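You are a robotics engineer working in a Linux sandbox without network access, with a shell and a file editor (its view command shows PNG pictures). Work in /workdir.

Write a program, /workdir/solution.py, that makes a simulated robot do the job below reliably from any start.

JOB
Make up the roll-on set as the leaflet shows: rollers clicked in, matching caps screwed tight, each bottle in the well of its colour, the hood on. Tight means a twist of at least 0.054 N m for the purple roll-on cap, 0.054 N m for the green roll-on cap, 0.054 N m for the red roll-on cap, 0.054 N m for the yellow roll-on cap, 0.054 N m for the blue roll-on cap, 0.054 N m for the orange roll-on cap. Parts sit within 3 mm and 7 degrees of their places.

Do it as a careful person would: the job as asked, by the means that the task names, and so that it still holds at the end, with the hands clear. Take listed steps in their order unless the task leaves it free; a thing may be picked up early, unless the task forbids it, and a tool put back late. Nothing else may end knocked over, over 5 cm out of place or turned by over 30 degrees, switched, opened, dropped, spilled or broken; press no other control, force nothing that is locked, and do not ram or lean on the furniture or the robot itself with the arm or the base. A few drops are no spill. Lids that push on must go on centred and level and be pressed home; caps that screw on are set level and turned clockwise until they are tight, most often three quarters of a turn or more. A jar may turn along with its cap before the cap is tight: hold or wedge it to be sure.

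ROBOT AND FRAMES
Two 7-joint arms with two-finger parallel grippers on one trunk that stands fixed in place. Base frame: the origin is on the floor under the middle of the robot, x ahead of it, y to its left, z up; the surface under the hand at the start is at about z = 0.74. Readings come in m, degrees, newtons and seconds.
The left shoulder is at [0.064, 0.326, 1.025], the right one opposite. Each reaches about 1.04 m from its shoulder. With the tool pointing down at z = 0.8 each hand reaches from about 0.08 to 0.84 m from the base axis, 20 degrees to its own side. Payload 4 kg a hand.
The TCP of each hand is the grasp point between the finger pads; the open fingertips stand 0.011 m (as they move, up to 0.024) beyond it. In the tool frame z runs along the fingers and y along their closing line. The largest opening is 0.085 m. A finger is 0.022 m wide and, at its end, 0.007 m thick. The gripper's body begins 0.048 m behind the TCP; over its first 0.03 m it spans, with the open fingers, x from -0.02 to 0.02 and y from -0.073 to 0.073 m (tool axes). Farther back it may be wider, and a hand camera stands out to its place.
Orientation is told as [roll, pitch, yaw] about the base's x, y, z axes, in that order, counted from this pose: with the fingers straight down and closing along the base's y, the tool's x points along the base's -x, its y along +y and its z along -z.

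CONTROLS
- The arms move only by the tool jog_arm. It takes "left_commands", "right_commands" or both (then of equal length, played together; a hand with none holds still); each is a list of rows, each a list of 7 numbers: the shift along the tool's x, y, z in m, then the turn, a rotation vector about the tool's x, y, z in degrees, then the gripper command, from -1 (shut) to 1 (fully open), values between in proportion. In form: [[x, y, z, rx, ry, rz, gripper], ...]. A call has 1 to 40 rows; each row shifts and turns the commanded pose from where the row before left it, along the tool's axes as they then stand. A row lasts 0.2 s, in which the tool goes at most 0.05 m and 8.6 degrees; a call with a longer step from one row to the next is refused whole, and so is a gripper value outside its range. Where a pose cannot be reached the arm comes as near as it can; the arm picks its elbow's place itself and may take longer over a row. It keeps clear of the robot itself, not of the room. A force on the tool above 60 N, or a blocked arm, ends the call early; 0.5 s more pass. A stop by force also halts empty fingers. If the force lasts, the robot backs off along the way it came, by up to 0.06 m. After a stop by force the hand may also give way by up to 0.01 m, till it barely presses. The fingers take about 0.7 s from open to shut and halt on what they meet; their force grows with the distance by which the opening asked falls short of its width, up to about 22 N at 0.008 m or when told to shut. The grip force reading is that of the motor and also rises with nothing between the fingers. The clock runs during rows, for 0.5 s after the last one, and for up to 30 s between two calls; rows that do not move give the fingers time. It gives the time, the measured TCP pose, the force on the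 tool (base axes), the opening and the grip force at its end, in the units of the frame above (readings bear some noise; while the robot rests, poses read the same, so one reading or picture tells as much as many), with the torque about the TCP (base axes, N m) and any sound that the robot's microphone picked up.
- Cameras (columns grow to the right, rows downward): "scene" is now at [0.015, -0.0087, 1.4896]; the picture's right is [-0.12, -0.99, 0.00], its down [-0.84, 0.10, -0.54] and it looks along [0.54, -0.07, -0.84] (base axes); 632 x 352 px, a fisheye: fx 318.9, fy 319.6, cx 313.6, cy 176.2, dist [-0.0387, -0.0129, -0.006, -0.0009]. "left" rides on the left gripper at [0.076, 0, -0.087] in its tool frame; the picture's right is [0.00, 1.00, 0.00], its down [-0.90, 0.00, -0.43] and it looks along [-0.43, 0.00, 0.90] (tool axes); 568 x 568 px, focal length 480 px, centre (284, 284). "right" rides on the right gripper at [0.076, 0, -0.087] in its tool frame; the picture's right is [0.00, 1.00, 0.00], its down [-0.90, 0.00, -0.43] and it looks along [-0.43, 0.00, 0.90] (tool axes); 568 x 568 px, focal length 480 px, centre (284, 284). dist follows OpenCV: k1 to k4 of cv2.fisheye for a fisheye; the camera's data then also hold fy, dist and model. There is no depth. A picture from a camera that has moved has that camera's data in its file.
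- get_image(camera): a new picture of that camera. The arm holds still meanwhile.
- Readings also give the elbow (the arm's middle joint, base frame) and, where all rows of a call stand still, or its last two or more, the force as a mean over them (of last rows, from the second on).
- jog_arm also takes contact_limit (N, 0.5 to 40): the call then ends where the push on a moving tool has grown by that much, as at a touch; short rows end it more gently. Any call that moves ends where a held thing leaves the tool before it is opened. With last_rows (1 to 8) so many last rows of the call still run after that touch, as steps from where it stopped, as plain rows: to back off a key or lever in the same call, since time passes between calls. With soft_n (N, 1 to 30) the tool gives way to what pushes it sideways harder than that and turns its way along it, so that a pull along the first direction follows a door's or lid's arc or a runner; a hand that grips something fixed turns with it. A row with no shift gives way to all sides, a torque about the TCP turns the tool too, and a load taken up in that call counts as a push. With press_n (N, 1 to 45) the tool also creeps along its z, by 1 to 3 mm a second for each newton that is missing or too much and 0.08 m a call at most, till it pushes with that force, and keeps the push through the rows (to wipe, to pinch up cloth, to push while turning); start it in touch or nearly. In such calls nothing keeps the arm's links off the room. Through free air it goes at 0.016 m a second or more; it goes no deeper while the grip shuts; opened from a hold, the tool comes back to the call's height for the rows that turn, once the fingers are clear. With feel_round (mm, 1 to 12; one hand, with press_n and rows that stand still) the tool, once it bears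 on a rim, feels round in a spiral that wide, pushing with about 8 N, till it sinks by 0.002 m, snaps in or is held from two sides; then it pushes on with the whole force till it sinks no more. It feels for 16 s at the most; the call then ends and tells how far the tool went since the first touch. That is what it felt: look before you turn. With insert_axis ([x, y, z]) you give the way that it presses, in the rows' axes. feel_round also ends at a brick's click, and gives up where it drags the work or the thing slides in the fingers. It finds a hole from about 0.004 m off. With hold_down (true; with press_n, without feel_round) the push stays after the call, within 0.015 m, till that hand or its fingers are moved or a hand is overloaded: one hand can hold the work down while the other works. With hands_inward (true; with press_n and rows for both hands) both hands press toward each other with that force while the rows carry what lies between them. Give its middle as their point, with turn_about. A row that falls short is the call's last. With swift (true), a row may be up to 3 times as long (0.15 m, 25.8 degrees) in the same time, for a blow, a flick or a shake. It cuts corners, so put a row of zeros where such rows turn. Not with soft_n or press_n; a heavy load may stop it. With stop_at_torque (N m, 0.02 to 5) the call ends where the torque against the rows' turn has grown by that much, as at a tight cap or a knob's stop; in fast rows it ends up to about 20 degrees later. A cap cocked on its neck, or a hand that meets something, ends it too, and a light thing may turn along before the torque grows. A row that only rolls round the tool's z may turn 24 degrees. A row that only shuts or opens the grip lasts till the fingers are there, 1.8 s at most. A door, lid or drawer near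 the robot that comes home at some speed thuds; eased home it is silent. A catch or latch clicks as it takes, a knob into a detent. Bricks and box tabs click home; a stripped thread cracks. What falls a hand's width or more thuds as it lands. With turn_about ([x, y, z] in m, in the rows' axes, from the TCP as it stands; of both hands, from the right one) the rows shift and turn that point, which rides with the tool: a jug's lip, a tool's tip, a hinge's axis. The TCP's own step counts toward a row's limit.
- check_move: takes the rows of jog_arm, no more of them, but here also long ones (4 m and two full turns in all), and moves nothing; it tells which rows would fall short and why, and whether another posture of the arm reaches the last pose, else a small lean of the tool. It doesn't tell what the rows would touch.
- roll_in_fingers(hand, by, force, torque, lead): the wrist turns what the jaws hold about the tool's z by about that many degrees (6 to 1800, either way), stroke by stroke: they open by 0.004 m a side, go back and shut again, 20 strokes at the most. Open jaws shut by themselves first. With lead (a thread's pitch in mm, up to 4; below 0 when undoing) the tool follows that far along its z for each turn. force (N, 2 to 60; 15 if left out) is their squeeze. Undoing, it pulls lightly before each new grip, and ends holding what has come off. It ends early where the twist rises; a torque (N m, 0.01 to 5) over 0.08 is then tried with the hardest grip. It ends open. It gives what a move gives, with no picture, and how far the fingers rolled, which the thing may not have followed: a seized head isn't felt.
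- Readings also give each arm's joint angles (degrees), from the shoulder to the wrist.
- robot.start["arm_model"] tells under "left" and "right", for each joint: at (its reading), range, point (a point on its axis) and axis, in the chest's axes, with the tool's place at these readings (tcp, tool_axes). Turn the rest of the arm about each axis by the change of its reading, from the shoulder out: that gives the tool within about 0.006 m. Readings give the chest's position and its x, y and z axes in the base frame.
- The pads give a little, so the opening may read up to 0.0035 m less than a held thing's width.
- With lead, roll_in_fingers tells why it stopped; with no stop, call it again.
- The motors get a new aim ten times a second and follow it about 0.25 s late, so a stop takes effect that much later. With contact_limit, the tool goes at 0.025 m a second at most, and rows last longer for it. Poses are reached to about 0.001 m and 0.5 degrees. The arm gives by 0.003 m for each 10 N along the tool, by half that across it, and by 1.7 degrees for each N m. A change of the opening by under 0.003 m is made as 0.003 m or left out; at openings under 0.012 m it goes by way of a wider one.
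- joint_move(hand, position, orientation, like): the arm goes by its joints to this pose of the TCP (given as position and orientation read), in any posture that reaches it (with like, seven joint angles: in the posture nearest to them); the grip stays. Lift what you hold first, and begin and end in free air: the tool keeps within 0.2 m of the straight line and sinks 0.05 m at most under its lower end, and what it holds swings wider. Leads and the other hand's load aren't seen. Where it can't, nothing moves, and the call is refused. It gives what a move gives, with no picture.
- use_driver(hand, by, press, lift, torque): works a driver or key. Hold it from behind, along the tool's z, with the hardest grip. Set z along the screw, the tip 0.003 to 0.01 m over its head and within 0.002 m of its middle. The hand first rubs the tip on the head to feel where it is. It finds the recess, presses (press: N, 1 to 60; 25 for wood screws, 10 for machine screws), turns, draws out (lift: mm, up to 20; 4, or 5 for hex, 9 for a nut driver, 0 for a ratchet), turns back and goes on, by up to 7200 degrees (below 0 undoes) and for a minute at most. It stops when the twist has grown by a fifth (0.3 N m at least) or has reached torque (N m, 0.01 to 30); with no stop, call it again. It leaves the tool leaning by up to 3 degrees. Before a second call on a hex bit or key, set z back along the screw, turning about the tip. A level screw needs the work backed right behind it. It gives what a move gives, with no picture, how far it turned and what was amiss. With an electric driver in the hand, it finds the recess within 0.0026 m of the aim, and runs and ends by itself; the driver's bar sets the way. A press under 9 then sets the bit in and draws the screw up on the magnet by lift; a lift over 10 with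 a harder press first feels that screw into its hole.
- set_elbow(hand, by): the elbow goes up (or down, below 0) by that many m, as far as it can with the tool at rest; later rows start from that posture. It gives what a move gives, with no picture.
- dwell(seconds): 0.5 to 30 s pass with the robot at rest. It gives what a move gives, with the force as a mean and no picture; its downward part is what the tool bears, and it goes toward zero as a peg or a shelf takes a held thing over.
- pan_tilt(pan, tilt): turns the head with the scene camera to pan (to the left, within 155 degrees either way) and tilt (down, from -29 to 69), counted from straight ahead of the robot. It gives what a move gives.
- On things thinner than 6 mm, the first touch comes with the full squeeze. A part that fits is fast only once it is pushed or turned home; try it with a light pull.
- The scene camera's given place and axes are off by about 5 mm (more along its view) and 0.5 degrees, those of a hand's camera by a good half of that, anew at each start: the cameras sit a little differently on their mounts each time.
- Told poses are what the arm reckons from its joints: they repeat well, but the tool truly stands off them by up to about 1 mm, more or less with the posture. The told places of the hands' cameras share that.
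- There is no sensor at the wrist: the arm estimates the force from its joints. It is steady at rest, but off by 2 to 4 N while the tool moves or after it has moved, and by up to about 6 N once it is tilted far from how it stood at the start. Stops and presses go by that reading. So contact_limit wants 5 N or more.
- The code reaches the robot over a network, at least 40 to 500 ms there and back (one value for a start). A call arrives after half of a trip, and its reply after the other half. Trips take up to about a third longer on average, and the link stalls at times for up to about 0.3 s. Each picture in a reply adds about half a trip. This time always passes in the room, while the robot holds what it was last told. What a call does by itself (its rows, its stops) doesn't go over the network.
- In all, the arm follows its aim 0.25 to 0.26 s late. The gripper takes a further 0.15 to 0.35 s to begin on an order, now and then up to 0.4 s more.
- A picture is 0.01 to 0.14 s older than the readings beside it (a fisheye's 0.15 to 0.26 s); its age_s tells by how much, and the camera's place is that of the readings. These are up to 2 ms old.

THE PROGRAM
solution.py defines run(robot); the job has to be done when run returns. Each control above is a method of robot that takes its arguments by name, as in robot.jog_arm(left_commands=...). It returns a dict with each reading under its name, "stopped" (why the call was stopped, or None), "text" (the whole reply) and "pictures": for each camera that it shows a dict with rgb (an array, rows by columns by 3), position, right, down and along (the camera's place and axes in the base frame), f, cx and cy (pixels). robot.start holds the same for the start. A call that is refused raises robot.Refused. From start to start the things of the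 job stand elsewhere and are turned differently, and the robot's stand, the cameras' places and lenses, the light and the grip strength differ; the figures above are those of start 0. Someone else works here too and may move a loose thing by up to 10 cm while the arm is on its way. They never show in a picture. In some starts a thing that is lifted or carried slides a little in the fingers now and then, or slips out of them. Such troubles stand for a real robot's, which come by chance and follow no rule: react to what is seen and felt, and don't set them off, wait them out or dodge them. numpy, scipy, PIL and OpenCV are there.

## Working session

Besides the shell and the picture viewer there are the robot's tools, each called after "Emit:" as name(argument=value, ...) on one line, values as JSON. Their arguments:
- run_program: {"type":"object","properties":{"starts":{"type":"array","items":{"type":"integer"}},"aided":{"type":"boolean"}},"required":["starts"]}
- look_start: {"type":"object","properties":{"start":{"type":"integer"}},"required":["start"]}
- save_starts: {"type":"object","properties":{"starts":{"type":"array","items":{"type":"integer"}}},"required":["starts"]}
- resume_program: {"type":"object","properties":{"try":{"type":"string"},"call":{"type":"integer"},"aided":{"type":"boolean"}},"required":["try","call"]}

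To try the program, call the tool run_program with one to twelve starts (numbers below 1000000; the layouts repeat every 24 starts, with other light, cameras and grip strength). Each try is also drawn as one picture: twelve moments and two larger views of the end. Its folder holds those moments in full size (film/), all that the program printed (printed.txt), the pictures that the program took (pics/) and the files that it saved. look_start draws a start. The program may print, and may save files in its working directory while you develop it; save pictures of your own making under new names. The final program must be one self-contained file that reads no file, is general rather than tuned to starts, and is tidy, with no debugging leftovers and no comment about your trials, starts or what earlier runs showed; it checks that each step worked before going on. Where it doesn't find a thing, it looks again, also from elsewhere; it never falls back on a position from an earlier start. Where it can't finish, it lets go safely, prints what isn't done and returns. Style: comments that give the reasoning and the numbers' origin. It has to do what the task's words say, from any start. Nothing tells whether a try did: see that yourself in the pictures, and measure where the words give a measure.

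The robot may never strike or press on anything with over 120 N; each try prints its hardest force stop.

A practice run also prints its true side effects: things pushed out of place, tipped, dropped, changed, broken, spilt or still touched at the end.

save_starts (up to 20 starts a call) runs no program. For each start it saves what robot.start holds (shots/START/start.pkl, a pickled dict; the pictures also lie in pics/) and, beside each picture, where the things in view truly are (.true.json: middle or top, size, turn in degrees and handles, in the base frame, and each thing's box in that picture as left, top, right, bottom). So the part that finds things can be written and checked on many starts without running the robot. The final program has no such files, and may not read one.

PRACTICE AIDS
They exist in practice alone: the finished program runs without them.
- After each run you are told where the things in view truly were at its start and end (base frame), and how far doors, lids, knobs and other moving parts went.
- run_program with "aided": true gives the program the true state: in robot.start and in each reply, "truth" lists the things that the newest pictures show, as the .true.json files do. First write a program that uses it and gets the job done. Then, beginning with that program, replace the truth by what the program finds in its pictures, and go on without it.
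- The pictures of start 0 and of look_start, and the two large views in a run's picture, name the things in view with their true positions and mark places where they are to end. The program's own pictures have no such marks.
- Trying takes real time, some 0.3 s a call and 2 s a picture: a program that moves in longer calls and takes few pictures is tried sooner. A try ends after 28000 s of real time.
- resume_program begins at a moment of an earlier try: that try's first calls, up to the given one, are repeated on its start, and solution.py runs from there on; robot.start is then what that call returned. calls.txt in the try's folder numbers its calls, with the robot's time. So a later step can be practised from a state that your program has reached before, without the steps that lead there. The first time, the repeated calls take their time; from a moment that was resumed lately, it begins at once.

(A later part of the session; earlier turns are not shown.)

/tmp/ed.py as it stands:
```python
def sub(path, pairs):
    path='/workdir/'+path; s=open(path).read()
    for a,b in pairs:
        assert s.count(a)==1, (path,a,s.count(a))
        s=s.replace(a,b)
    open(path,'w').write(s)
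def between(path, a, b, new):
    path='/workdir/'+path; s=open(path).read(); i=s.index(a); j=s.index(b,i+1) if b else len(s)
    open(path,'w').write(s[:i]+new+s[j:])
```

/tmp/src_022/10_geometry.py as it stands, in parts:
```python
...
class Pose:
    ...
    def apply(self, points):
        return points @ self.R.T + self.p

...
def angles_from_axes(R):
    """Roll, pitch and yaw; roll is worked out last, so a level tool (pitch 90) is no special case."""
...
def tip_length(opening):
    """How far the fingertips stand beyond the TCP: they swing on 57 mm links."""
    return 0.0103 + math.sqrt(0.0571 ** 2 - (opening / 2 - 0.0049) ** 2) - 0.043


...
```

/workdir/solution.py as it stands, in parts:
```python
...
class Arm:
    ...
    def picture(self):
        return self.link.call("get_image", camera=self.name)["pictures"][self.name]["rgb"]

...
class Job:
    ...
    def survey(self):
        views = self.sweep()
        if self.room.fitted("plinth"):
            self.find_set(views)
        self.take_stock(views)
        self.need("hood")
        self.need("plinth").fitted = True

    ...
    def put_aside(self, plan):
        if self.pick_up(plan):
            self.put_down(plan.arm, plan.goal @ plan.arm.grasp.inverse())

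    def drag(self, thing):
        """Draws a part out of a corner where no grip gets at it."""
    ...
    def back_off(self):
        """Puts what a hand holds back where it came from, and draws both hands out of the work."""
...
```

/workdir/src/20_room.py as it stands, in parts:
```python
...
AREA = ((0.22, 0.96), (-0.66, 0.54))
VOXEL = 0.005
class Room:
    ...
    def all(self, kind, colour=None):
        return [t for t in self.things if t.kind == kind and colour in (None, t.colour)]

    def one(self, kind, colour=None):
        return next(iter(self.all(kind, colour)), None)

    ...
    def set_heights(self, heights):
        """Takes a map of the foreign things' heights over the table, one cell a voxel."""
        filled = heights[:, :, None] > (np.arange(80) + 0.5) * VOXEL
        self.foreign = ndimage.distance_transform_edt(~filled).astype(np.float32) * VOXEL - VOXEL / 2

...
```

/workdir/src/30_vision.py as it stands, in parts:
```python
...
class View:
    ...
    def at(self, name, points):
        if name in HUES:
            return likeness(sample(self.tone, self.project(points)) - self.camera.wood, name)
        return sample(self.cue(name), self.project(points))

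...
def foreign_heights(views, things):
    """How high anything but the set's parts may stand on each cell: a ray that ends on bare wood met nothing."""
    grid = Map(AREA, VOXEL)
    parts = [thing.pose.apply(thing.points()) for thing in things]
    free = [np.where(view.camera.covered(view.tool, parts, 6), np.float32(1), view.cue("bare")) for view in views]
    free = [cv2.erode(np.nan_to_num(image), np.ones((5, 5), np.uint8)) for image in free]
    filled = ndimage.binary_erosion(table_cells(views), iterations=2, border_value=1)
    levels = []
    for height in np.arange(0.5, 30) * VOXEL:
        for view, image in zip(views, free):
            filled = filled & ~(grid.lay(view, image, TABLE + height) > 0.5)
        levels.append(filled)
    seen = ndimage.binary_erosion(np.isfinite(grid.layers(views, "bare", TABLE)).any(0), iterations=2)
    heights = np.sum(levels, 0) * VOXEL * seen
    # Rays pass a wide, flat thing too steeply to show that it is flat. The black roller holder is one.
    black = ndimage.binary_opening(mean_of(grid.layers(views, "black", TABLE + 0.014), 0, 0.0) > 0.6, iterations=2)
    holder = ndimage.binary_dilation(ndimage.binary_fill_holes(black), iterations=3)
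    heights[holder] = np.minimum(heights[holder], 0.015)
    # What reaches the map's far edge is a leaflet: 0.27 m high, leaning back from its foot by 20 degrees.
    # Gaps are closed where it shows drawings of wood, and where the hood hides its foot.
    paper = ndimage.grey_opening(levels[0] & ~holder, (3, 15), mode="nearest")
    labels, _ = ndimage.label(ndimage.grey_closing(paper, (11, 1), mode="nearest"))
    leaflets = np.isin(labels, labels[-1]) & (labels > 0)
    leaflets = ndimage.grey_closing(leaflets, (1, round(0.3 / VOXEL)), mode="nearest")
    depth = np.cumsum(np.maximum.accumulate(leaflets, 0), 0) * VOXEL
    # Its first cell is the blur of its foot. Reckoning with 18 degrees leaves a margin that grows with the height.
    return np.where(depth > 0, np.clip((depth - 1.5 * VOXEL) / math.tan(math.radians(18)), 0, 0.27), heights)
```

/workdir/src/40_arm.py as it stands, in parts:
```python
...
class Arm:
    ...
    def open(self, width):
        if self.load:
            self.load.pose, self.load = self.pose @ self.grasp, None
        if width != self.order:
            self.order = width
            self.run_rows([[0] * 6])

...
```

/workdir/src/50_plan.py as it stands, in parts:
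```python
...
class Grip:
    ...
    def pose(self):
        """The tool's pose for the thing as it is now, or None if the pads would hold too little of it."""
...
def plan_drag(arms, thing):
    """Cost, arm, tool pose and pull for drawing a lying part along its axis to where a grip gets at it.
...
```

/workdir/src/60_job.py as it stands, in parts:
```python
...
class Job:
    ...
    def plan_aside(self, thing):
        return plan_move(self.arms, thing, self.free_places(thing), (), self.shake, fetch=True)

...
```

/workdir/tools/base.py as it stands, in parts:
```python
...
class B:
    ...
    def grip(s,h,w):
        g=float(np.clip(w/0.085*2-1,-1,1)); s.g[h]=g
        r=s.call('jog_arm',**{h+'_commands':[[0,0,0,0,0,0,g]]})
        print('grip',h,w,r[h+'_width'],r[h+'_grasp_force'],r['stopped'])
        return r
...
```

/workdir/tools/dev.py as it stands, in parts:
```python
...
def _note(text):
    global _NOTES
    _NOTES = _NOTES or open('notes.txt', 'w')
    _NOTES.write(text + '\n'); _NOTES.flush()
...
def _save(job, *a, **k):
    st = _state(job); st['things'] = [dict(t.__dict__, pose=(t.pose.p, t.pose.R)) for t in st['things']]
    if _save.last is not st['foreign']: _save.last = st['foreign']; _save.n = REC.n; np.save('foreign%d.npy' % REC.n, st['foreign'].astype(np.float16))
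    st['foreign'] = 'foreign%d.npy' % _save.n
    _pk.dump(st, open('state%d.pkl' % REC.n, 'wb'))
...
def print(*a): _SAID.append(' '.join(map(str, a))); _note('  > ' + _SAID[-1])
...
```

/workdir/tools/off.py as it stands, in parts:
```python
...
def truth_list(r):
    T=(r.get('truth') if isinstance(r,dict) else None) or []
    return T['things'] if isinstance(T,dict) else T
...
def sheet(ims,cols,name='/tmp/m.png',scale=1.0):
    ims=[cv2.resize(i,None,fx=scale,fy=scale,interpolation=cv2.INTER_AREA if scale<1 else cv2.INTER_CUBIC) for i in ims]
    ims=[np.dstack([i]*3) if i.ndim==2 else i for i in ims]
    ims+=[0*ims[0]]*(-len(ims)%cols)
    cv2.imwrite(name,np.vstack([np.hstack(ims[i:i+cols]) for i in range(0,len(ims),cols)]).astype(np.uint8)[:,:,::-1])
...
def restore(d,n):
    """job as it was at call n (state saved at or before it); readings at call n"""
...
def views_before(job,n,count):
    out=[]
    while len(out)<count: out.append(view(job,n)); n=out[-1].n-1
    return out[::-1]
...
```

View /tmp/m.png

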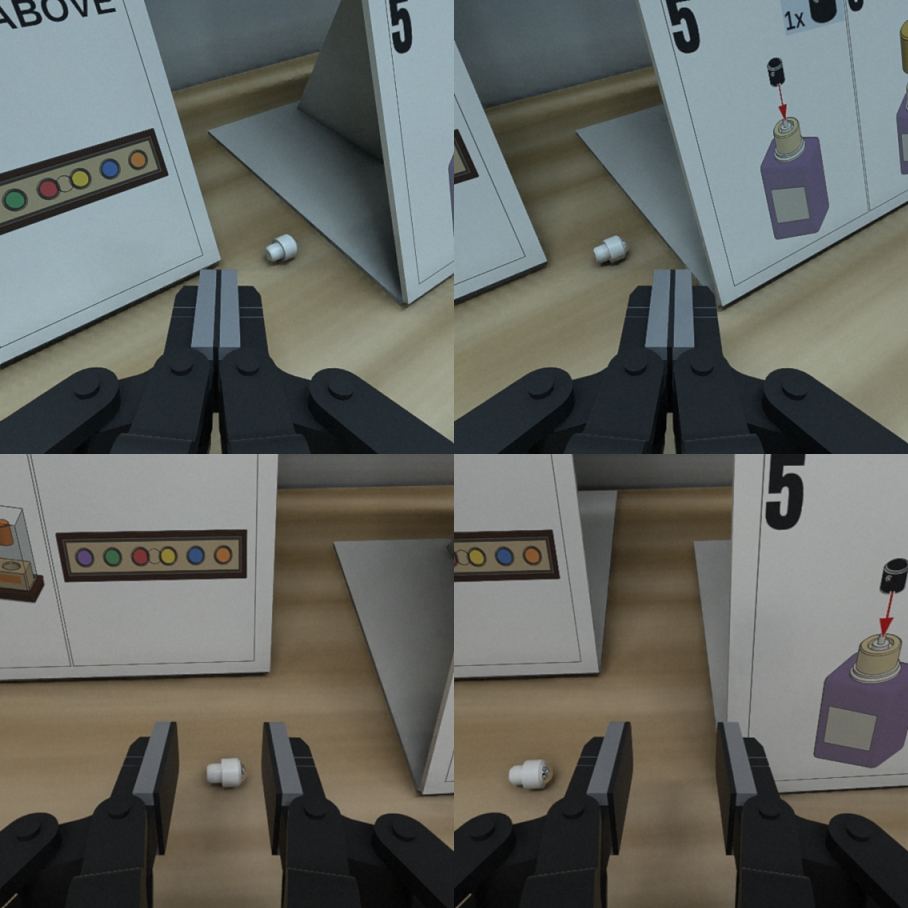

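```bash
cd /workdir; cat > /tmp/a3.py <<'E'
exec(open('/workdir/tools/off.py').read())
for n in (589,671,747):
    job=restore('023_start0',n)
    F=job.room.foreign
    H=(F<0).sum(2)*5
    i0,i1=int((0.72-AREA[0][0])/VOXEL),int((0.82-AREA[0][0])/VOXEL); j0,j1=int((-0.30-AREA[1][0])/VOXEL),int((-0.18-AREA[1][0])/VOXEL)
    print(n); print('      ',' '.join('%3d'%round(-(AREA[1][0]+j*VOXEL)*1000) for j in range(j1,j0,-1)))
    for i in range(i1,i0,-1): print('%.3f '%(AREA[0][0]+i*VOXEL),' '.join('%3d'%H[i,j] if H[i,j] else '  .' for j in range(j1,j0,-1)))
T={}
for name,k,r in job.L:
    for t in truth_list(r):
        if 'leaf' in t['name'] or 'card' in t['name'] or 'sheet' in t['name']: T[t['name']+str(t['centre'])]=t
for t in T.values(): print(t)
E
OMP_NUM_THREADS=1 python /tmp/a3.py; cat /tmp/dg3.py
```

```text
589
       180 185 190 195 200 205 210 215 220 225 230 235 240 245 250 255 260 265 270 275 280 285 290 295
0.820   55  55  55  55  55  55  55  55  55  55  55  55  55  55  55  55  55  55 270 270 270 270 270 270
0.815   40  40  40  40  40  40  40  40  40  40  40  40  40  40  40  40  40  40 270 270 270 270 270 270
0.810   25  25  25  25  25  25  25  25  25  25  25  25  25  25  25  25  25  25 255 255 255 255 255 255
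0.805   10  10  10  10  10  10  10  10  10  10  10  10  10  10  10  10  10  10 240 240 240 240 240 240
0.800    .   .   .   .   .   .   .   .   .   .   .   .   .   .   .   .   .   . 225 225 225 225 225 225
0.795    .  80  65  50  35  15   .   .   .   .   .   .   .   .   .   .   .   . 210 210 210 210 210 210
0.790    .   .   .   .   .   .   .   .   .   .   .   .   .   .   .   .   .   . 190 190 190 190 190 190
0.785    .   .   .   .   .   .   .   .   .   .   .   .   .   .   .   .   .   . 175 175 175 175 175 175
0.780    .   .   .   .   .   .   .   .   .   .   .   .   .   .   .   .   .   . 160 160 160 160 160 160
0.775    .   .   .   .   .   .   .   .   .   .   .   .   .   .   .   .   .   . 145 145 145 145 145 145
0.770    .   .   .   .   .   .   .   .   .   .   .   .   .   .   .   .   .   . 130 130 130 130 130 130
0.765    .   .   .   .   .   .   .   .   .   .   .   .   .   .   .   .   .   . 115 115 115 115 115 115
0.760    .   .   .   .   .   .   .   .   .   .   .   .   .   .   .   .   .   . 100 100 100 100 100 100
0.755    .   .   .   .   .   .   .   .   .   .   .   .   .   .   .   .   .   .  85  85  85  85  85  85
0.750    .   .   .   .   .   .   .   .   .   .   .   .   .   .   .   .   .   .  70  70  70  70  70  70
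0.745    .   .   .   .   .   .   .   .   .   .   .   .   .   .   .   .   .   .  55  55  55  55  55  55
0.740    .   .   .   .   .   .   .   .   .   .   .   .   .   .   .   .   .   .  40  40  40  40  40  40
0.735    .   .   .   .   .   .   .   .   .   .   .   .   .   .   .   .   .   .  25  25  25  25  25  25
0.730    .   .   .   .   .   .   .   .   .   .   .   .   .   .   .   .   .   .  10  10  10  10  10  10
0.725    .   .   .   .   .   .   .   .   .   .   .   .   .   .   .   .   .   .   .   .   .   .   .   .
671
       180 185 190 195 200 205 210 215 220 225 230 235 240 245 250 255 260 265 270 275 280 285 290 295
0.820   55  55  55  55  55  55  55  55  55  55  55  55  55  55  55  55  55  55 270 270 270 270 270 270
0.815   40  40  40  40  40  40  40  40  40  40  40  40  40  40  40  40  40  40 270 270 270 270 270 270
0.810   25  25  25  25  25  25  25  25  25  25  25  25  25  25  25  25  25  25 255 255 255 255 255 255
0.805   10  10  10  10  10  10  10  10  10  10  10  10  10  10  10  10  10  10 240 240 240 240 240 240
0.800    .   .   .   .   .   .   .   .   .   .   .   .   .   .   .   .   .   . 225 225 225 225 225 225
0.795   95  80  65  50  35  20   .   .   .   .   .   .   .   .   .   .   .   . 210 210 210 210 210 210
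0.790    .   .   .   .   .   .   .   .   .   .   .   .   .   .   .   .   .   . 190 190 190 190 190 190
0.785    .   .   .   .   .   .   .   .   .   .   .   .   .   .   .   .   .   . 175 175 175 175 175 175
0.780    .   .   .   .   .   .   .   .   .   .   .   .   .   .   .   .   .   . 160 160 160 160 160 160
0.775    .   .   .   .   .   .   .   .   .   .   .   .   .   .   .   .   .   . 145 145 145 145 145 145
0.770    .   .   .   .   .   .   .   .   .   .   .   .   .   .   .   .   .   . 130 130 130 130 130 130
0.765    .   .   .   .   .   .   .   .   .   .   .   .   .   .   .   .   .   . 115 115 115 115 115 115
0.760    .   .   .   .   .   .   .   .   .   .   .   .   .   .   .   .   .   . 100 100 100 100 100 100
0.755    .   .   .   .   .   .   .   .   .   .   .   .   .   .   .   .   .   .  85  85  85  85  85  85
0.750    .   .   .   .   .   .   .   .   .   .   .   .   .   .   .   .   .   .  70  70  70  70  70  70
0.745    .   .   .   .   .   .   .   .   .   .   .   .   .   .   .   .   .   .  55  55  55  55  55  55
0.740    .   .   .   .   .   .   .   .   .   .   .   .   .   .   .   .   .   .  40  40  40  40  40  40
0.735    .   .   .   .   .   .   .   .   .   .   .   .   .   .   .   .   .   .  25  25  25  25  25  25
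0.730    .   .   .   .   .   .   .   .   .   .   .   .   .   .   .   .   .   .  10  10  10  10  10  10
0.725    .   .   .   .   .   .   .   .   .   .   .   .   .   .   .   .   .   .   .   .   .   .   .   .
747
       180 185 190 195 200 205 210 215 220 225 230 235 240 245 250 255 260 265 270 275 280 285 290 295
0.820   55  55  55  55  55  55  55  55  55  55  55  55  55  55  55  55  55  55 270 270 270 270 270 270
0.815   40  40  40  40  40  40  40  40  40  40  40  40  40  40  40  40  40  40 270 270 270 270 270 270
0.810   25  25  25  25  25  25  25  25  25  25  25  25  25  25  25  25  25  25 255 255 255 255 255 255
0.805   10  10  10  10  10  10  10  10  10  10  10  10  10  10  10  10  10  10 240 240 240 240 240 240
0.800    .   .   .   .   .   .   .   .   .   .   .   .   .   .   .   .   .   . 225 225 225 225 225 225
0.795  125   .   .   .   .   .   .   .   .   .   .   .   .   .   .   .   .   . 210 210 210 210 210 210
0.790    .   .   .   .   .   .   .   .   .   .   .   .   .   .   .   .   .   . 190 190 190 190 190 190
0.785    .   .   .   .   .   .   .   .   .   .   .   .   .   .   .   .   .   . 175 175 175 175 175 175
0.780    .   .   .   .   .   .   .   .   .   .   .   .   .   .   .   .   .   . 160 160 160 160 160 160
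0.775    .   .   .   .   .   .   .   .   .   .   .   .   .   .   .   .   .   . 145 145 145 145 145 145
0.770    .   .   .   .   .   .   .   .   .   .   .   .   .   .   .   .   .   . 130 130 130 130 130 130
0.765    .   .   .   .   .   .   .   .   .   .   .   .   .   .   .   .   .   . 115 115 115 115 115 115
0.760    .   .   .   .   .   .   .   .   .   .   .   .   .   .   .   .   .   . 100 100 100 100 100 100
0.755    .   .   .   .   .   .   .   .   .   .   .   .   .   .   .   .   .   .  85  85  85  85  85  85
0.750    .   .   .   .   .   .   .   .   .   .   .   .   .   .   .   .   .   .  70  70  70  70  70  70
0.745    .   .   .   .   .   .   .   .   .   .   .   .   .   .   .   .   .   .  55  55  55  55  55  55
0.740    .   .   .   .   .   .   .   .   .   .   .   .   .   .   .   .   .   .  40  40  40  40  40  40
0.735    .   .   .   .   .   .   .   .   .   .   .   .   .   .   .   .   .   .  25  25  25  25  25  25
0.730    .   .   .   .   .   .   .   .   .   .   .   .   .   .   .   .   .   .  10  10  10  10  10  10
0.725    .   .   .   .   .   .   .   .   .   .   .   .   .   .   .   .   .   .   .   .   .   .   .   .
{'name': 'leaflet', 'centre': [0.895, 0.002, 0.873], 'size': [0.42, 0.193, 0.265], 'yaw': -91.0, 'tilt': 0, 'foot_top_z': [0.74, 1.005]}
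exec(open('/workdir/tools/fake.py').read().split("if __name__")[0]); print=_print
things,foreign,table,start=ROOMS[0]; job=Job(FakeRobot(start)); room=job.room; room.foreign,room.table=foreign,table
room.things=[Thing(k,Pose(p,R),c) for k,c,p,R in things if k in('plinth','roller')]
thing=min(room.all('roller'),key=lambda t:np.linalg.norm(t.middle-[0.783,-0.24,0.747])); room.things=[thing,room.one('plinth')]
H=(foreign<=0).sum(2)*5
for x in range(118,98,-1): print(int(1000*(0.22+x*0.005)),*['%3d'%H[x,y] for y in range(100,74,-2)])
arm=job.arms[1]; p0=thing.pose
for dy in (0,0.025,0.05,0.075):
  thing.pose=p0+p0.R[:,2]*-dy; print(thing.middle,plan_drag(job.arms,thing)[::3])
  for turned in (72,90,108):
    row=[]
    for tilt in (40,50,60,66):
        g=Grip(thing,True,turned,tilt); tool=g.pose()
        if tool is None: row.append('     -'); continue
        pts=hand_points(g.opening); c=[room.clearance(tool.apply(pts[m]),[thing]) for m in ((pts[:,2]>-0.017)&(pts[:,1]>0),(pts[:,2]>-0.017)&(pts[:,1]<0),pts[:,2]<=-0.017)]
        row.append('%16s'%('/'.join('%.0f'%(1000*x) for x in c)+' %.0f'%pose_cost(arm,tool,g.opening,[thing],(0,0.025,0.06))))
    print(turned,*row)
  pl=job.plan_aside(thing); print('aside',pl.cost)
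```

```bash
cd /workdir; cat > /tmp/e2.py <<'E'
exec(open('/tmp/ed.py').read())
sub('src/30_vision.py',[("""    leaflets = np.isin(labels, labels[-1]) & (labels > 0)
""","""    leaflets = ndimage.binary_dilation(np.isin(labels, labels[-1]) & (labels > 0), np.ones((3, 1)), 2, levels[0])
""")])
E
python /tmp/e2.py
cat > /tmp/a4.py <<'E'
exec(open('/workdir/tools/off.py').read())
for n in (79,671,747):
    job=restore('023_start0',n)
    V=views_before(job,n,21)
    job.room.set_heights(foreign_heights(V,job.room.things))
    at(job,n)
    H=(job.room.foreign<0).sum(2)*5
    i0,i1=int((0.785-AREA[0][0])/VOXEL),int((0.81-AREA[0][0])/VOXEL); j0,j1=int((-0.30-AREA[1][0])/VOXEL),int((-0.18-AREA[1][0])/VOXEL)
    print(n)
    for i in range(i1,i0,-1): print('%.3f '%(AREA[0][0]+i*VOXEL),' '.join('%3d'%H[i,j] if H[i,j] else '  .' for j in range(j1,j0,-1)))
    thing=min(job.room.all('roller'),key=lambda t:np.linalg.norm(t.middle-[0.783,-0.24,0.747]))
    job.room.things=[t for t in job.room.things if t is thing or t.kind in('plinth','hood')]
    for hood in (1,0):
        if not hood: job.room.things.remove(job.room.one('hood'))
        p=job.plan_aside(thing); d=plan_drag(job.arms,thing)
        print('hood',hood,'aside',p.cost,p.grip and (p.arm.name,p.grip.turned,p.grip.tilt),'drag',d[0],d[1] and (d[1].name,d[3],np.round(angles_from_axes(d[2].R))))
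E
OMP_NUM_THREADS=1 python /tmp/a4.py
```

```text
79
0.810   25  40  40  40  40  40  40  40  40  40  40  40  40  40  40  40  40  40 255 255 255 255 255 255
0.805   10  25  25  25  25  25  25  25  25  25  25  25  25  25  25  25  25  25 240 240 240 240 240 240
0.800    .  10  10  10  10  10  10  10  10  10  10  10  10  10  10  10  10  10 225 225 225 225 225 225
0.795    .   .   .   .   .   .   .   .   .   .   .   .   .   .   .   .   .   . 210 210 210 210 210 210
0.790    .   .   .   .   .   .   .   .   .   .   .   .   .   .   .   .   .   . 190 190 190 190 190 190
hood 1 aside inf None drag 7.963045899113526 ('right', array([ 0.0023,  0.0499, -0.    ]), array([  0.,  40., 127.]))
hood 0 aside inf None drag 0.7924757241563181 ('right', array([ 0.0023,  0.0499, -0.    ]), array([ -0.,  70., 127.]))
671
0.810   40  40  40  40  40  40  40  40  40  40  40  40  40  40  40  40  40  40 255 255 255 255 255 255
0.805   25  25  25  25  25  25  25  25  25  25  25  25  25  25  25  25  25  25 240 240 240 240 240 240
0.800   10  10  10  10  10  10  10  10  10  10  10  10  10  10  10  10  10  10 225 225 225 225 225 225
0.795    .   .   .   .   .   .   .   .   .   .   .   .   .   .   .   .   .   . 210 210 210 210 210 210
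0.790    .   .   .   .   .   .   .   .   .   .   .   .   .   .   .   .   .   . 190 190 190 190 190 190
hood 1 aside inf None drag 7.4644416632616135 ('right', array([ 0.0014,  0.025 , -0.    ]), array([  0.,  40., 127.]))
hood 0 aside inf None drag 1.4201127520223562 ('right', array([ 0.0014,  0.025 , -0.    ]), array([  0.,  60., 127.]))
747
0.810   40  40  40  40  40  40  40  40  40  40  40  40  40  40  40  40  40  40 255 255 255 255 255 255
0.805   25  25  25  25  25  25  25  25  25  25  25  25  25  25  25  25  25  25 240 240 240 240 240 240
0.800   10  10  10  10  10  10  10  10  10  10  10  10  10  10  10  10  10  10 225 225 225 225 225 225
0.795    .   .   .   .   .   .   .   .   .   .   .   .   .   .   .   .   .   . 210 210 210 210 210 210
0.790    .   .   .   .   .   .   .   .   .   .   .   .   .   .   .   .   .   . 190 190 190 190 190 190
hood 1 aside inf None drag 8.93276218627639 ('right', array([ 0.0011,  0.025 , -0.    ]), array([ -0.,  40., 127.]))
hood 0 aside inf None drag 1.1692313451314513 ('right', array([ 0.0011,  0.025 , -0.    ]), array([  0.,  60., 127.]))
```

```bash
cd /workdir; cat > tools/mode_nook.py <<'E'

def _run(robot):
    job = Job(robot); job.survey(); _save(job)
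    for k in range(5):
        try:
            thing = min(job.room.all('roller'), key=lambda t: np.linalg.norm(t.middle - [0.783, -0.24, 0.747]))
            plan = job.plan_aside(thing); _note('aside %.1f at %s' % (plan.cost, 1000 * thing.middle))
            if plan.cost < 14:
                job.put_aside(plan); break
            job.drag(thing)
            for a in job.arms: a.picture()
            _note('truth %s' % [(x['centre'], x['yaw']) for x in REC.truth if 'insert' in x['name']])
        except Trouble as e:
            print(e); job.back_off(); job.survey()
    job.back_off()
E
cat src/*.py tools/dev.py tools/mode_nook.py > solution.py; python -m py_compile solution.py
```

```text
(no output)
```

Emit:
run_program(starts=[24,48], aided=true)

```text
start 24: the program ran to its end; ended at 678 s after 333 calls; force stops 0; side effects: none; picture: runs/024_start24/film.png
truly, at the start (base frame, m): dark wooden plinth middle [0.635, 0.033, 0.747], turned -81.0 degrees; bamboo well block middle [0.381, -0.014, 0.755], turned 92.0 degrees; purple lavender roll-on bottle middle [0.491, 0.045, 0.771], turned -160.0 degrees; green tea tree roll-on bottle middle [0.746, 0.183, 0.771], turned 131.0 degrees; red rosehip roll-on bottle middle [0.657, 0.28, 0.771], turned -136.0 degrees; yellow chamomile roll-on bottle middle [0.559, -0.008, 0.771], turned -81.0 degrees; blue juniper roll-on bottle middle [0.515, 0.149, 0.771], turned 110.0 degrees; orange neroli roll-on bottle middle [0.714, 0.243, 0.771], turned 38.0 degrees; clear display hood middle [0.748, 0.01, 0.794], turned -94.0 degrees; white roller insert middle [0.764, -0.155, 0.747], turned 47.0 degrees; white roller insert middle [0.674, -0.119, 0.746], turned -174.0 degrees;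 white roller insert middle [0.609, -0.114, 0.746], turned 29.0 degrees; white roller insert middle [0.39, -0.171, 0.746], turned 80.0 degrees; white roller insert middle [0.783, -0.24, 0.746], turned 87.0 degrees; white roller insert middle [0.493, 0.091, 0.747], turned -102.0 degrees; purple roll-on cap middle [0.457, -0.225, 0.75], turned 156.0 degrees
truly, at the end (base frame, m): dark wooden plinth middle [0.635, 0.033, 0.747], turned -81.0 degrees; bamboo well block middle [0.381, -0.014, 0.755], turned 92.0 degrees; purple lavender roll-on bottle middle [0.491, 0.045, 0.771], turned -160.0 degrees; green tea tree roll-on bottle middle [0.746, 0.183, 0.771], turned 131.0 degrees; red rosehip roll-on bottle middle [0.657, 0.28, 0.771], turned -136.0 degrees; yellow chamomile roll-on bottle middle [0.559, -0.008, 0.771], turned -81.0 degrees; blue juniper roll-on bottle middle [0.515, 0.149, 0.771], turned 110.0 degrees; orange neroli roll-on bottle middle [0.714, 0.243, 0.771], turned 38.0 degrees; clear display hood middle [0.361, 0.32, 0.794], turned 135.0 degrees; white roller insert middle [0.764, -0.155, 0.747], turned 47.0 degrees; white roller insert middle [0.674, -0.119, 0.746], turned -174.0 degrees; purple roll-on cap middle [0.457, -0.225, 0.75], turned 156.0 degrees; green roll-on cap middle [0.627, 0.22, 0.75], turned -141.0 degrees; red roll-on cap middle [0.497, 0.312, 0.75], turned -45.0 degrees; yellow roll-on cap middle [0.497, -0.043, 0.75], turned 127.0 degrees; blue roll-on cap middle [0.365, -0.278, 0.75], turned -46.0 degrees
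calls 333 | the roller is not where it was | the roller is not where it was

start 48: the program ran to its end; ended at 721 s after 330 calls; force stops 0; side effects: none; picture: runs/024_start48/film.png
truly, at the start (base frame, m): dark wooden plinth middle [0.635, 0.033, 0.747], turned -81.0 degrees; bamboo well block middle [0.381, -0.014, 0.755], turned 92.0 degrees; purple lavender roll-on bottle middle [0.491, 0.045, 0.771], turned -160.0 degrees; green tea tree roll-on bottle middle [0.746, 0.183, 0.771], turned 131.0 degrees; red rosehip roll-on bottle middle [0.657, 0.28, 0.771], turned -136.0 degrees; yellow chamomile roll-on bottle middle [0.559, -0.008, 0.771], turned -81.0 degrees; blue juniper roll-on bottle middle [0.515, 0.149, 0.771], turned 110.0 degrees; orange neroli roll-on bottle middle [0.714, 0.243, 0.771], turned 38.0 degrees; clear display hood middle [0.748, 0.01, 0.794], turned -94.0 degrees; white roller insert middle [0.764, -0.155, 0.747], turned 47.0 degrees; white roller insert middle [0.674, -0.119, 0.746], turned -174.0 degrees; white roller insert middle [0.609, -0.114, 0.746], turned 29.0 degrees; white roller insert middle [0.39, -0.171, 0.746], turned 80.0 degrees; white roller insert middle [0.783, -0.24, 0.746], turned 87.0 degrees; white roller insert middle [0.493, 0.091, 0.747], turned -102.0 degrees; purple roll-on cap middle [0.457, -0.225, 0.75], turned 156.0 degrees
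truly, at the end (base frame, m): dark wooden plinth middle [0.635, 0.033, 0.747], turned -81.0 degrees; bamboo well block middle [0.381, -0.014, 0.755], turned 92.0 degrees; purple lavender roll-on bottle middle [0.491, 0.045, 0.771], turned -160.0 degrees; green tea tree roll-on bottle middle [0.746, 0.183, 0.771], turned 131.0 degrees; red rosehip roll-on bottle middle [0.657, 0.28, 0.771], turned -136.0 degrees; yellow chamomile roll-on bottle middle [0.559, -0.008, 0.771], turned -81.0 degrees; blue juniper roll-on bottle middle [0.515, 0.149, 0.771], turned 110.0 degrees; orange neroli roll-on bottle middle [0.714, 0.243, 0.771], turned 38.0 degrees; clear display hood middle [0.361, 0.28, 0.794], turned 135.0 degrees; white roller insert middle [0.764, -0.155, 0.747], turned 47.0 degrees; white roller insert middle [0.674, -0.119, 0.746], turned -174.0 degrees; purple roll-on cap middle [0.457, -0.225, 0.75], turned 156.0 degrees; green roll-on cap middle [0.627, 0.22, 0.75], turned -141.0 degrees; red roll-on cap middle [0.497, 0.312, 0.75], turned -45.0 degrees; yellow roll-on cap middle [0.497, -0.043, 0.75], turned 127.0 degrees; blue roll-on cap middle [0.365, -0.278, 0.75], turned -46.0 degrees
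calls 330 | the roller is not where it was | the roller is not where it was
```

```bash
cd /workdir; for s in 24 48; do grep -v "lead\|stock\|missed" runs/024_start$s/notes.txt | cut -c1-260; done
```

```text
survey   (call 0, t=0, real 0, cpu 1)
aside inf at [ 783.  -239.3  746.7]
  DRAG roller
  locate [83] roller contrast 0.70 err [0.  0.2 0.5] tilt 90
truth [([0.786, -0.24, 0.746], -1.0)]
aside 15.5 at [ 784.5 -214.9  746.5]
  DRAG roller
  plan ASIDE (0.36,0.32) hood (0.748,0.010) left (75, 10, 0) cost 0.7
  locate [106] hood contrast 0.88 err [ 0.3 -0.  -9.2] yaw -0.2 tilt 0
truth []
aside 15.5 at [ 784.5 -214.9  746.5]
  DRAG roller
  !! [136] the roller is not where it was
  > the roller is not where it was
survey   (call 142, t=293, real 228, cpu 54)
aside inf at [ 784.7 -239.9  746.7]
  DRAG roller
  locate [222] roller contrast 0.50 err [-0.7 -0.1  0.5] tilt 90
truth []
aside 16.8 at [ 786.1 -215.2  746.5]
  DRAG roller
  !! [247] the roller is not where it was
  > the roller is not where it was
survey   (call 254, t=519, real 385, cpu 94)
survey   (call 0, t=0, real 0, cpu 1)
aside inf at [ 783.4 -239.6  746.7]
  DRAG roller
  locate [82] roller contrast 0.60 err [0.4 0.2 0.6] tilt 90
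truth [([0.776, -0.232, 0.747], 114.0)]
aside 15.6 at [ 784.5 -214.8  746.6]
  DRAG roller
  plan ASIDE (0.36,0.28) hood (0.747,0.010) left (75, 10, 0) cost 0.7
  locate [105] hood contrast 0.86 err [ 0.1 -0.2 -8.9] yaw -0.3 tilt 0
truth []
aside 15.6 at [ 784.5 -214.8  746.6]
  DRAG roller
  !! [131] the roller is not where it was
  > the roller is not where it was
survey   (call 138, t=307, real 243, cpu 55)
aside 21.1 at [ 775.9 -232.1  746.7]
  DRAG roller
  locate [223] roller contrast 0.52 err [ 0.3 -0.7  0.6] tilt 90
truth [([0.776, -0.231, 0.747], 114.0)]
aside 5.7 at [ 730.5 -252.8  747.6]
  plan ASIDE (0.48,-0.32) roller (0.731,-0.253) right (270, -10, 0) cost 5.7
  !! [245] the roller is not where it was
  > the roller is not where it was
survey   (call 251, t=552, real 414, cpu 94)
```

```bash
cd /workdir; cat > /tmp/a2.py <<'E'
exec(open('/workdir/tools/off.py').read())
ims=[]
for d,a,b in (('024_start24',83,94),('024_start24',222,234),('024_start48',82,93),('024_start48',223,234)):
  job=restore(d,b); print(d)
  for i in range(a,b):
    name,k,r=job.L[i]
    if isinstance(r,str): print(i,name,r[:80]); continue
    t=[x for x in truth_list(r) if 'insert' in x['name'] and x['centre'][0]>0.77]
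    h='left' if 'left_commands' in k or k.get('hand')=='left' or k.get('camera')=='left' else 'right'
    if name=='get_image': 
        if i>a and h=='right': ims.append(r['pictures'][h]['rgb'])
        continue
    at(job,i); arm=job.arms[h=='right']; low=arm.pose.apply(np.array([-0.011,0,tip_length(0.0)]))
    print(i,name[:5],h[0],r.get(h+'_position'),r.get(h+'_orientation'),np.round(low*1000,1),r.get(h+'_wrist_force'),(r.get('stopped') or '')[:17],[(x['centre'],x['yaw']) for x in t])
sheet(ims,2,scale=0.8)
E
OMP_NUM_THREADS=1 python /tmp/a2.py
```

```text
024_start24
84 jog_a r [0.7563, -0.2054, 0.8238] [0.0, 40.1, 126.5] [ 760.6 -211.2  798.2] [-0.2, -0.2, 0.0]  [([0.783, -0.24, 0.746], 87.0)]
85 jog_a r [0.7668, -0.2201, 0.8086] [-0.1, 40.1, 126.5] [ 771.1 -225.8  783. ] [-0.6, -0.5, 0.3]  [([0.783, -0.24, 0.746], 87.0)]
86 jog_a r [0.7767, -0.2315, 0.7891] [-0.1, 40.1, 126.5] [ 781.  -237.2  763.5] [-0.5, 0.0, -0.6]  [([0.783, -0.24, 0.746], 87.0)]
87 jog_a r [0.7771, -0.2341, 0.7881] [-0.1, 40.1, 126.5] [ 781.4 -239.8  762.5] [1.0, 0.0, 0.0]  [([0.783, -0.24, 0.746], 87.0)]
88 jog_a r [0.7782, -0.2347, 0.7861] [0.5, 39.8, 126.9] [ 782.3 -240.5  760.5] [0.9, 0.0, -0.5]  [([0.783, -0.24, 0.746], 87.0)]
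89 jog_a r [0.7785, -0.2351, 0.785] [-0.1, 40.1, 126.5] [ 782.8 -240.8  759.4] [-0.5, -1.3, -1.1]  [([0.783, -0.24, 0.746], 87.0)]
90 jog_a r [0.7787, -0.2359, 0.7777] [-0.1, 40.1, 126.5] [ 783.  -241.6  752.1] [0.4, 0.5, 3.3]  [([0.784, -0.24, 0.746], 7.0)]
91 jog_a r [0.7784, -0.2351, 0.7778] [-0.4, 39.8, 126.3] [ 782.7 -240.7  752.2] [-0.6, -0.8, 2.9]  [([0.784, -0.239, 0.747], 83.0)]
92 jog_a r [0.7801, -0.2109, 0.7942] [-0.4, 39.7, 126.3] [ 784.4 -216.4  768.6] [0.4, -0.1, -1.0]  [([0.786, -0.24, 0.746], -1.0)]
024_start24
223 jog_a r [0.739, -0.1828, 0.7917] [0.2, 70.3, 128.3] [ 750.8 -197.8  773.2] [0.9, -0.5, 0.1]  [([0.786, -0.24, 0.746], -1.0)]
224 jog_a r [0.7564, -0.2044, 0.7883] [-0.4, 69.9, 127.9] [ 768.2 -219.2  769.7] [0.5, -0.2, -0.4]  [([0.786, -0.24, 0.746], -1.0)]
225 jog_a r [0.7704, -0.2222, 0.78] [-0.4, 69.9, 127.8] [ 782.1 -237.1  761.4] [0.0, -0.2, 0.7]  [([0.786, -0.24, 0.746], -1.0)]
226 jog_a r [0.7705, -0.2233, 0.7787] [1.0, 70.1, 128.7] [ 782.  -238.4  760.1] [0.8, -0.1, -0.5]  [([0.786, -0.24, 0.746], -1.0)]
227 jog_a r [0.773, -0.225, 0.7783] [1.0, 70.1, 129.3] [ 784.7 -240.   759.7] [-0.3, 0.0, -1.5]  [([0.786, -0.24, 0.746], -1.0)]
228 jog_a r [0.773, -0.2272, 0.7784] [-1.0, 69.9, 127.4] [ 784.8 -242.   759.8] [-0.3, -0.8, -0.2]  [([0.786, -0.24, 0.746], -1.0)]
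229 jog_a r [0.7733, -0.2268, 0.7771] [-1.0, 69.9, 126.8] [ 785.  -241.7  758.5] [0.0, -0.5, -0.9]  [([0.786, -0.24, 0.746], -1.0)]
230 jog_a r [0.7734, -0.2265, 0.7706] [0.3, 70.2, 128.6] [ 785.2 -241.5  752.1] [-0.7, 0.5, 2.0]  [([0.785, -0.24, 0.746], -1.0)]
231 jog_a r [0.7736, -0.2265, 0.7705] [0.2, 70.2, 128.5] [ 785.4 -241.4  752. ] [-0.8, 0.1, 3.1]  [([0.786, -0.24, 0.746], -1.0)]
232 jog_a r [0.7741, -0.2021, 0.7877] [0.8, 69.7, 129.0] [ 785.7 -217.   769. ] [0.9, -1.0, -0.5]  [([0.804, -0.24, 0.747], 6.0)]
024_start48
83 jog_a r [0.7554, -0.2048, 0.8248] [0.0, 40.0, 127.9] [ 759.8 -210.4  799.2] [-2.4, 1.3, -0.2]  [([0.783, -0.24, 0.746], 87.0)]
84 jog_a r [0.7676, -0.2207, 0.8074] [-0.1, 40.0, 127.4] [ 772.  -226.3  781.8] [-1.2, 1.7, 1.1]  [([0.783, -0.24, 0.746], 87.0)]
85 jog_a r [0.777, -0.2327, 0.7896] [-0.1, 40.0, 127.4] [ 781.4 -238.3  764. ] [-2.4, 3.2, -0.9]  [([0.783, -0.24, 0.746], 87.0)]
86 jog_a r [0.7776, -0.2331, 0.7879] [0.0, 40.0, 127.8] [ 782.  -238.7  762.3] [-2.5, 2.5, -0.5]  [([0.783, -0.24, 0.746], 87.0)]
87 jog_a r [0.7779, -0.2351, 0.7863] [0.0, 40.0, 127.8] [ 782.3 -240.7  760.7] [-2.1, 2.8, 0.3]  [([0.783, -0.24, 0.746], 87.0)]
88 jog_a r [0.7785, -0.2351, 0.7852] [0.0, 40.0, 127.3] [ 782.8 -240.8  759.6] [-2.0, 3.5, 0.8]  [([0.783, -0.24, 0.746], 87.0)]
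89 jog_a r [0.7803, -0.236, 0.7782] [0.0, 40.1, 127.8] [ 784.7 -241.7  752.6] [-1.4, 2.5, 4.6]  [([0.784, -0.24, 0.746], -3.0)]
90 jog_a r [0.7794, -0.2358, 0.7781] [-0.1, 40.2, 127.7] [ 783.8 -241.5  752.5] [-1.4, 1.9, 5.8]  [([0.783, -0.24, 0.746], 177.0)]
91 jog_a r [0.7793, -0.2117, 0.7928] [0.1, 39.7, 127.7] [ 783.5 -217.3  767.2] [-0.8, 2.5, -0.7]  [([0.776, -0.232, 0.747], 114.0)]
024_start48
224 jog_a l [0.7146, -0.1883, 0.7934] [-0.6, 70.3, 143.0] [ 730.  -199.6  774.9] [-0.1, -2.1, -1.3]  [([0.776, -0.232, 0.747], 114.0)]
225 jog_a l [0.736, -0.206, 0.7892] [0.2, 69.9, 143.8] [ 751.2 -217.3  770.6] [1.0, 0.3, -2.4]  [([0.776, -0.232, 0.747], 114.0)]
226 jog_a l [0.7556, -0.2188, 0.7811] [0.2, 69.9, 143.7] [ 770.8 -230.1  762.5] [-0.8, -0.5, -3.1]  [([0.776, -0.232, 0.747], 114.0)]
227 jog_a l [0.7564, -0.22, 0.7801] [0.2, 69.9, 144.3] [ 771.7 -231.1  761.5] [-1.7, -0.5, -2.6]  [([0.776, -0.232, 0.747], 114.0)]
228 jog_a l [0.7586, -0.221, 0.7796] [-0.6, 70.3, 143.0] [ 774.  -232.3  761.1] [-1.6, -0.5, -2.5]  [([0.776, -0.232, 0.747], 114.0)]
229 jog_a l [0.7599, -0.2219, 0.7792] [0.2, 69.9, 143.8] [ 775.1 -233.2  760.6] [-0.5, 0.3, -3.0]  [([0.776, -0.232, 0.747], 114.0)]
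230 jog_a l [0.7601, -0.222, 0.7719] [0.2, 70.0, 143.7] [ 775.3 -233.3  753.3] [-0.9, 1.0, 0.1]  [([0.775, -0.231, 0.746], 114.0)]
231 jog_a l [0.7597, -0.2218, 0.7719] [0.3, 70.0, 144.3] [ 775.  -233.   753.3] [0.2, 1.3, 0.5]  [([0.775, -0.231, 0.746], 114.0)]
232 jog_a l [0.7122, -0.2412, 0.7873] [0.2, 69.9, 144.2] [ 727.5 -252.3  768.7] [-0.5, -1.5, -3.0]  [([0.776, -0.231, 0.747], 114.0)]Traceback (most recent call last):
  File "/tmp/a2.py", line 15, in <module>
    sheet(ims,2,scale=0.8)
    ~~~~~^^^^^^^^^^^^^^^^^
  File "<string>", line 29, in sheet
IndexError: list index out of range
```

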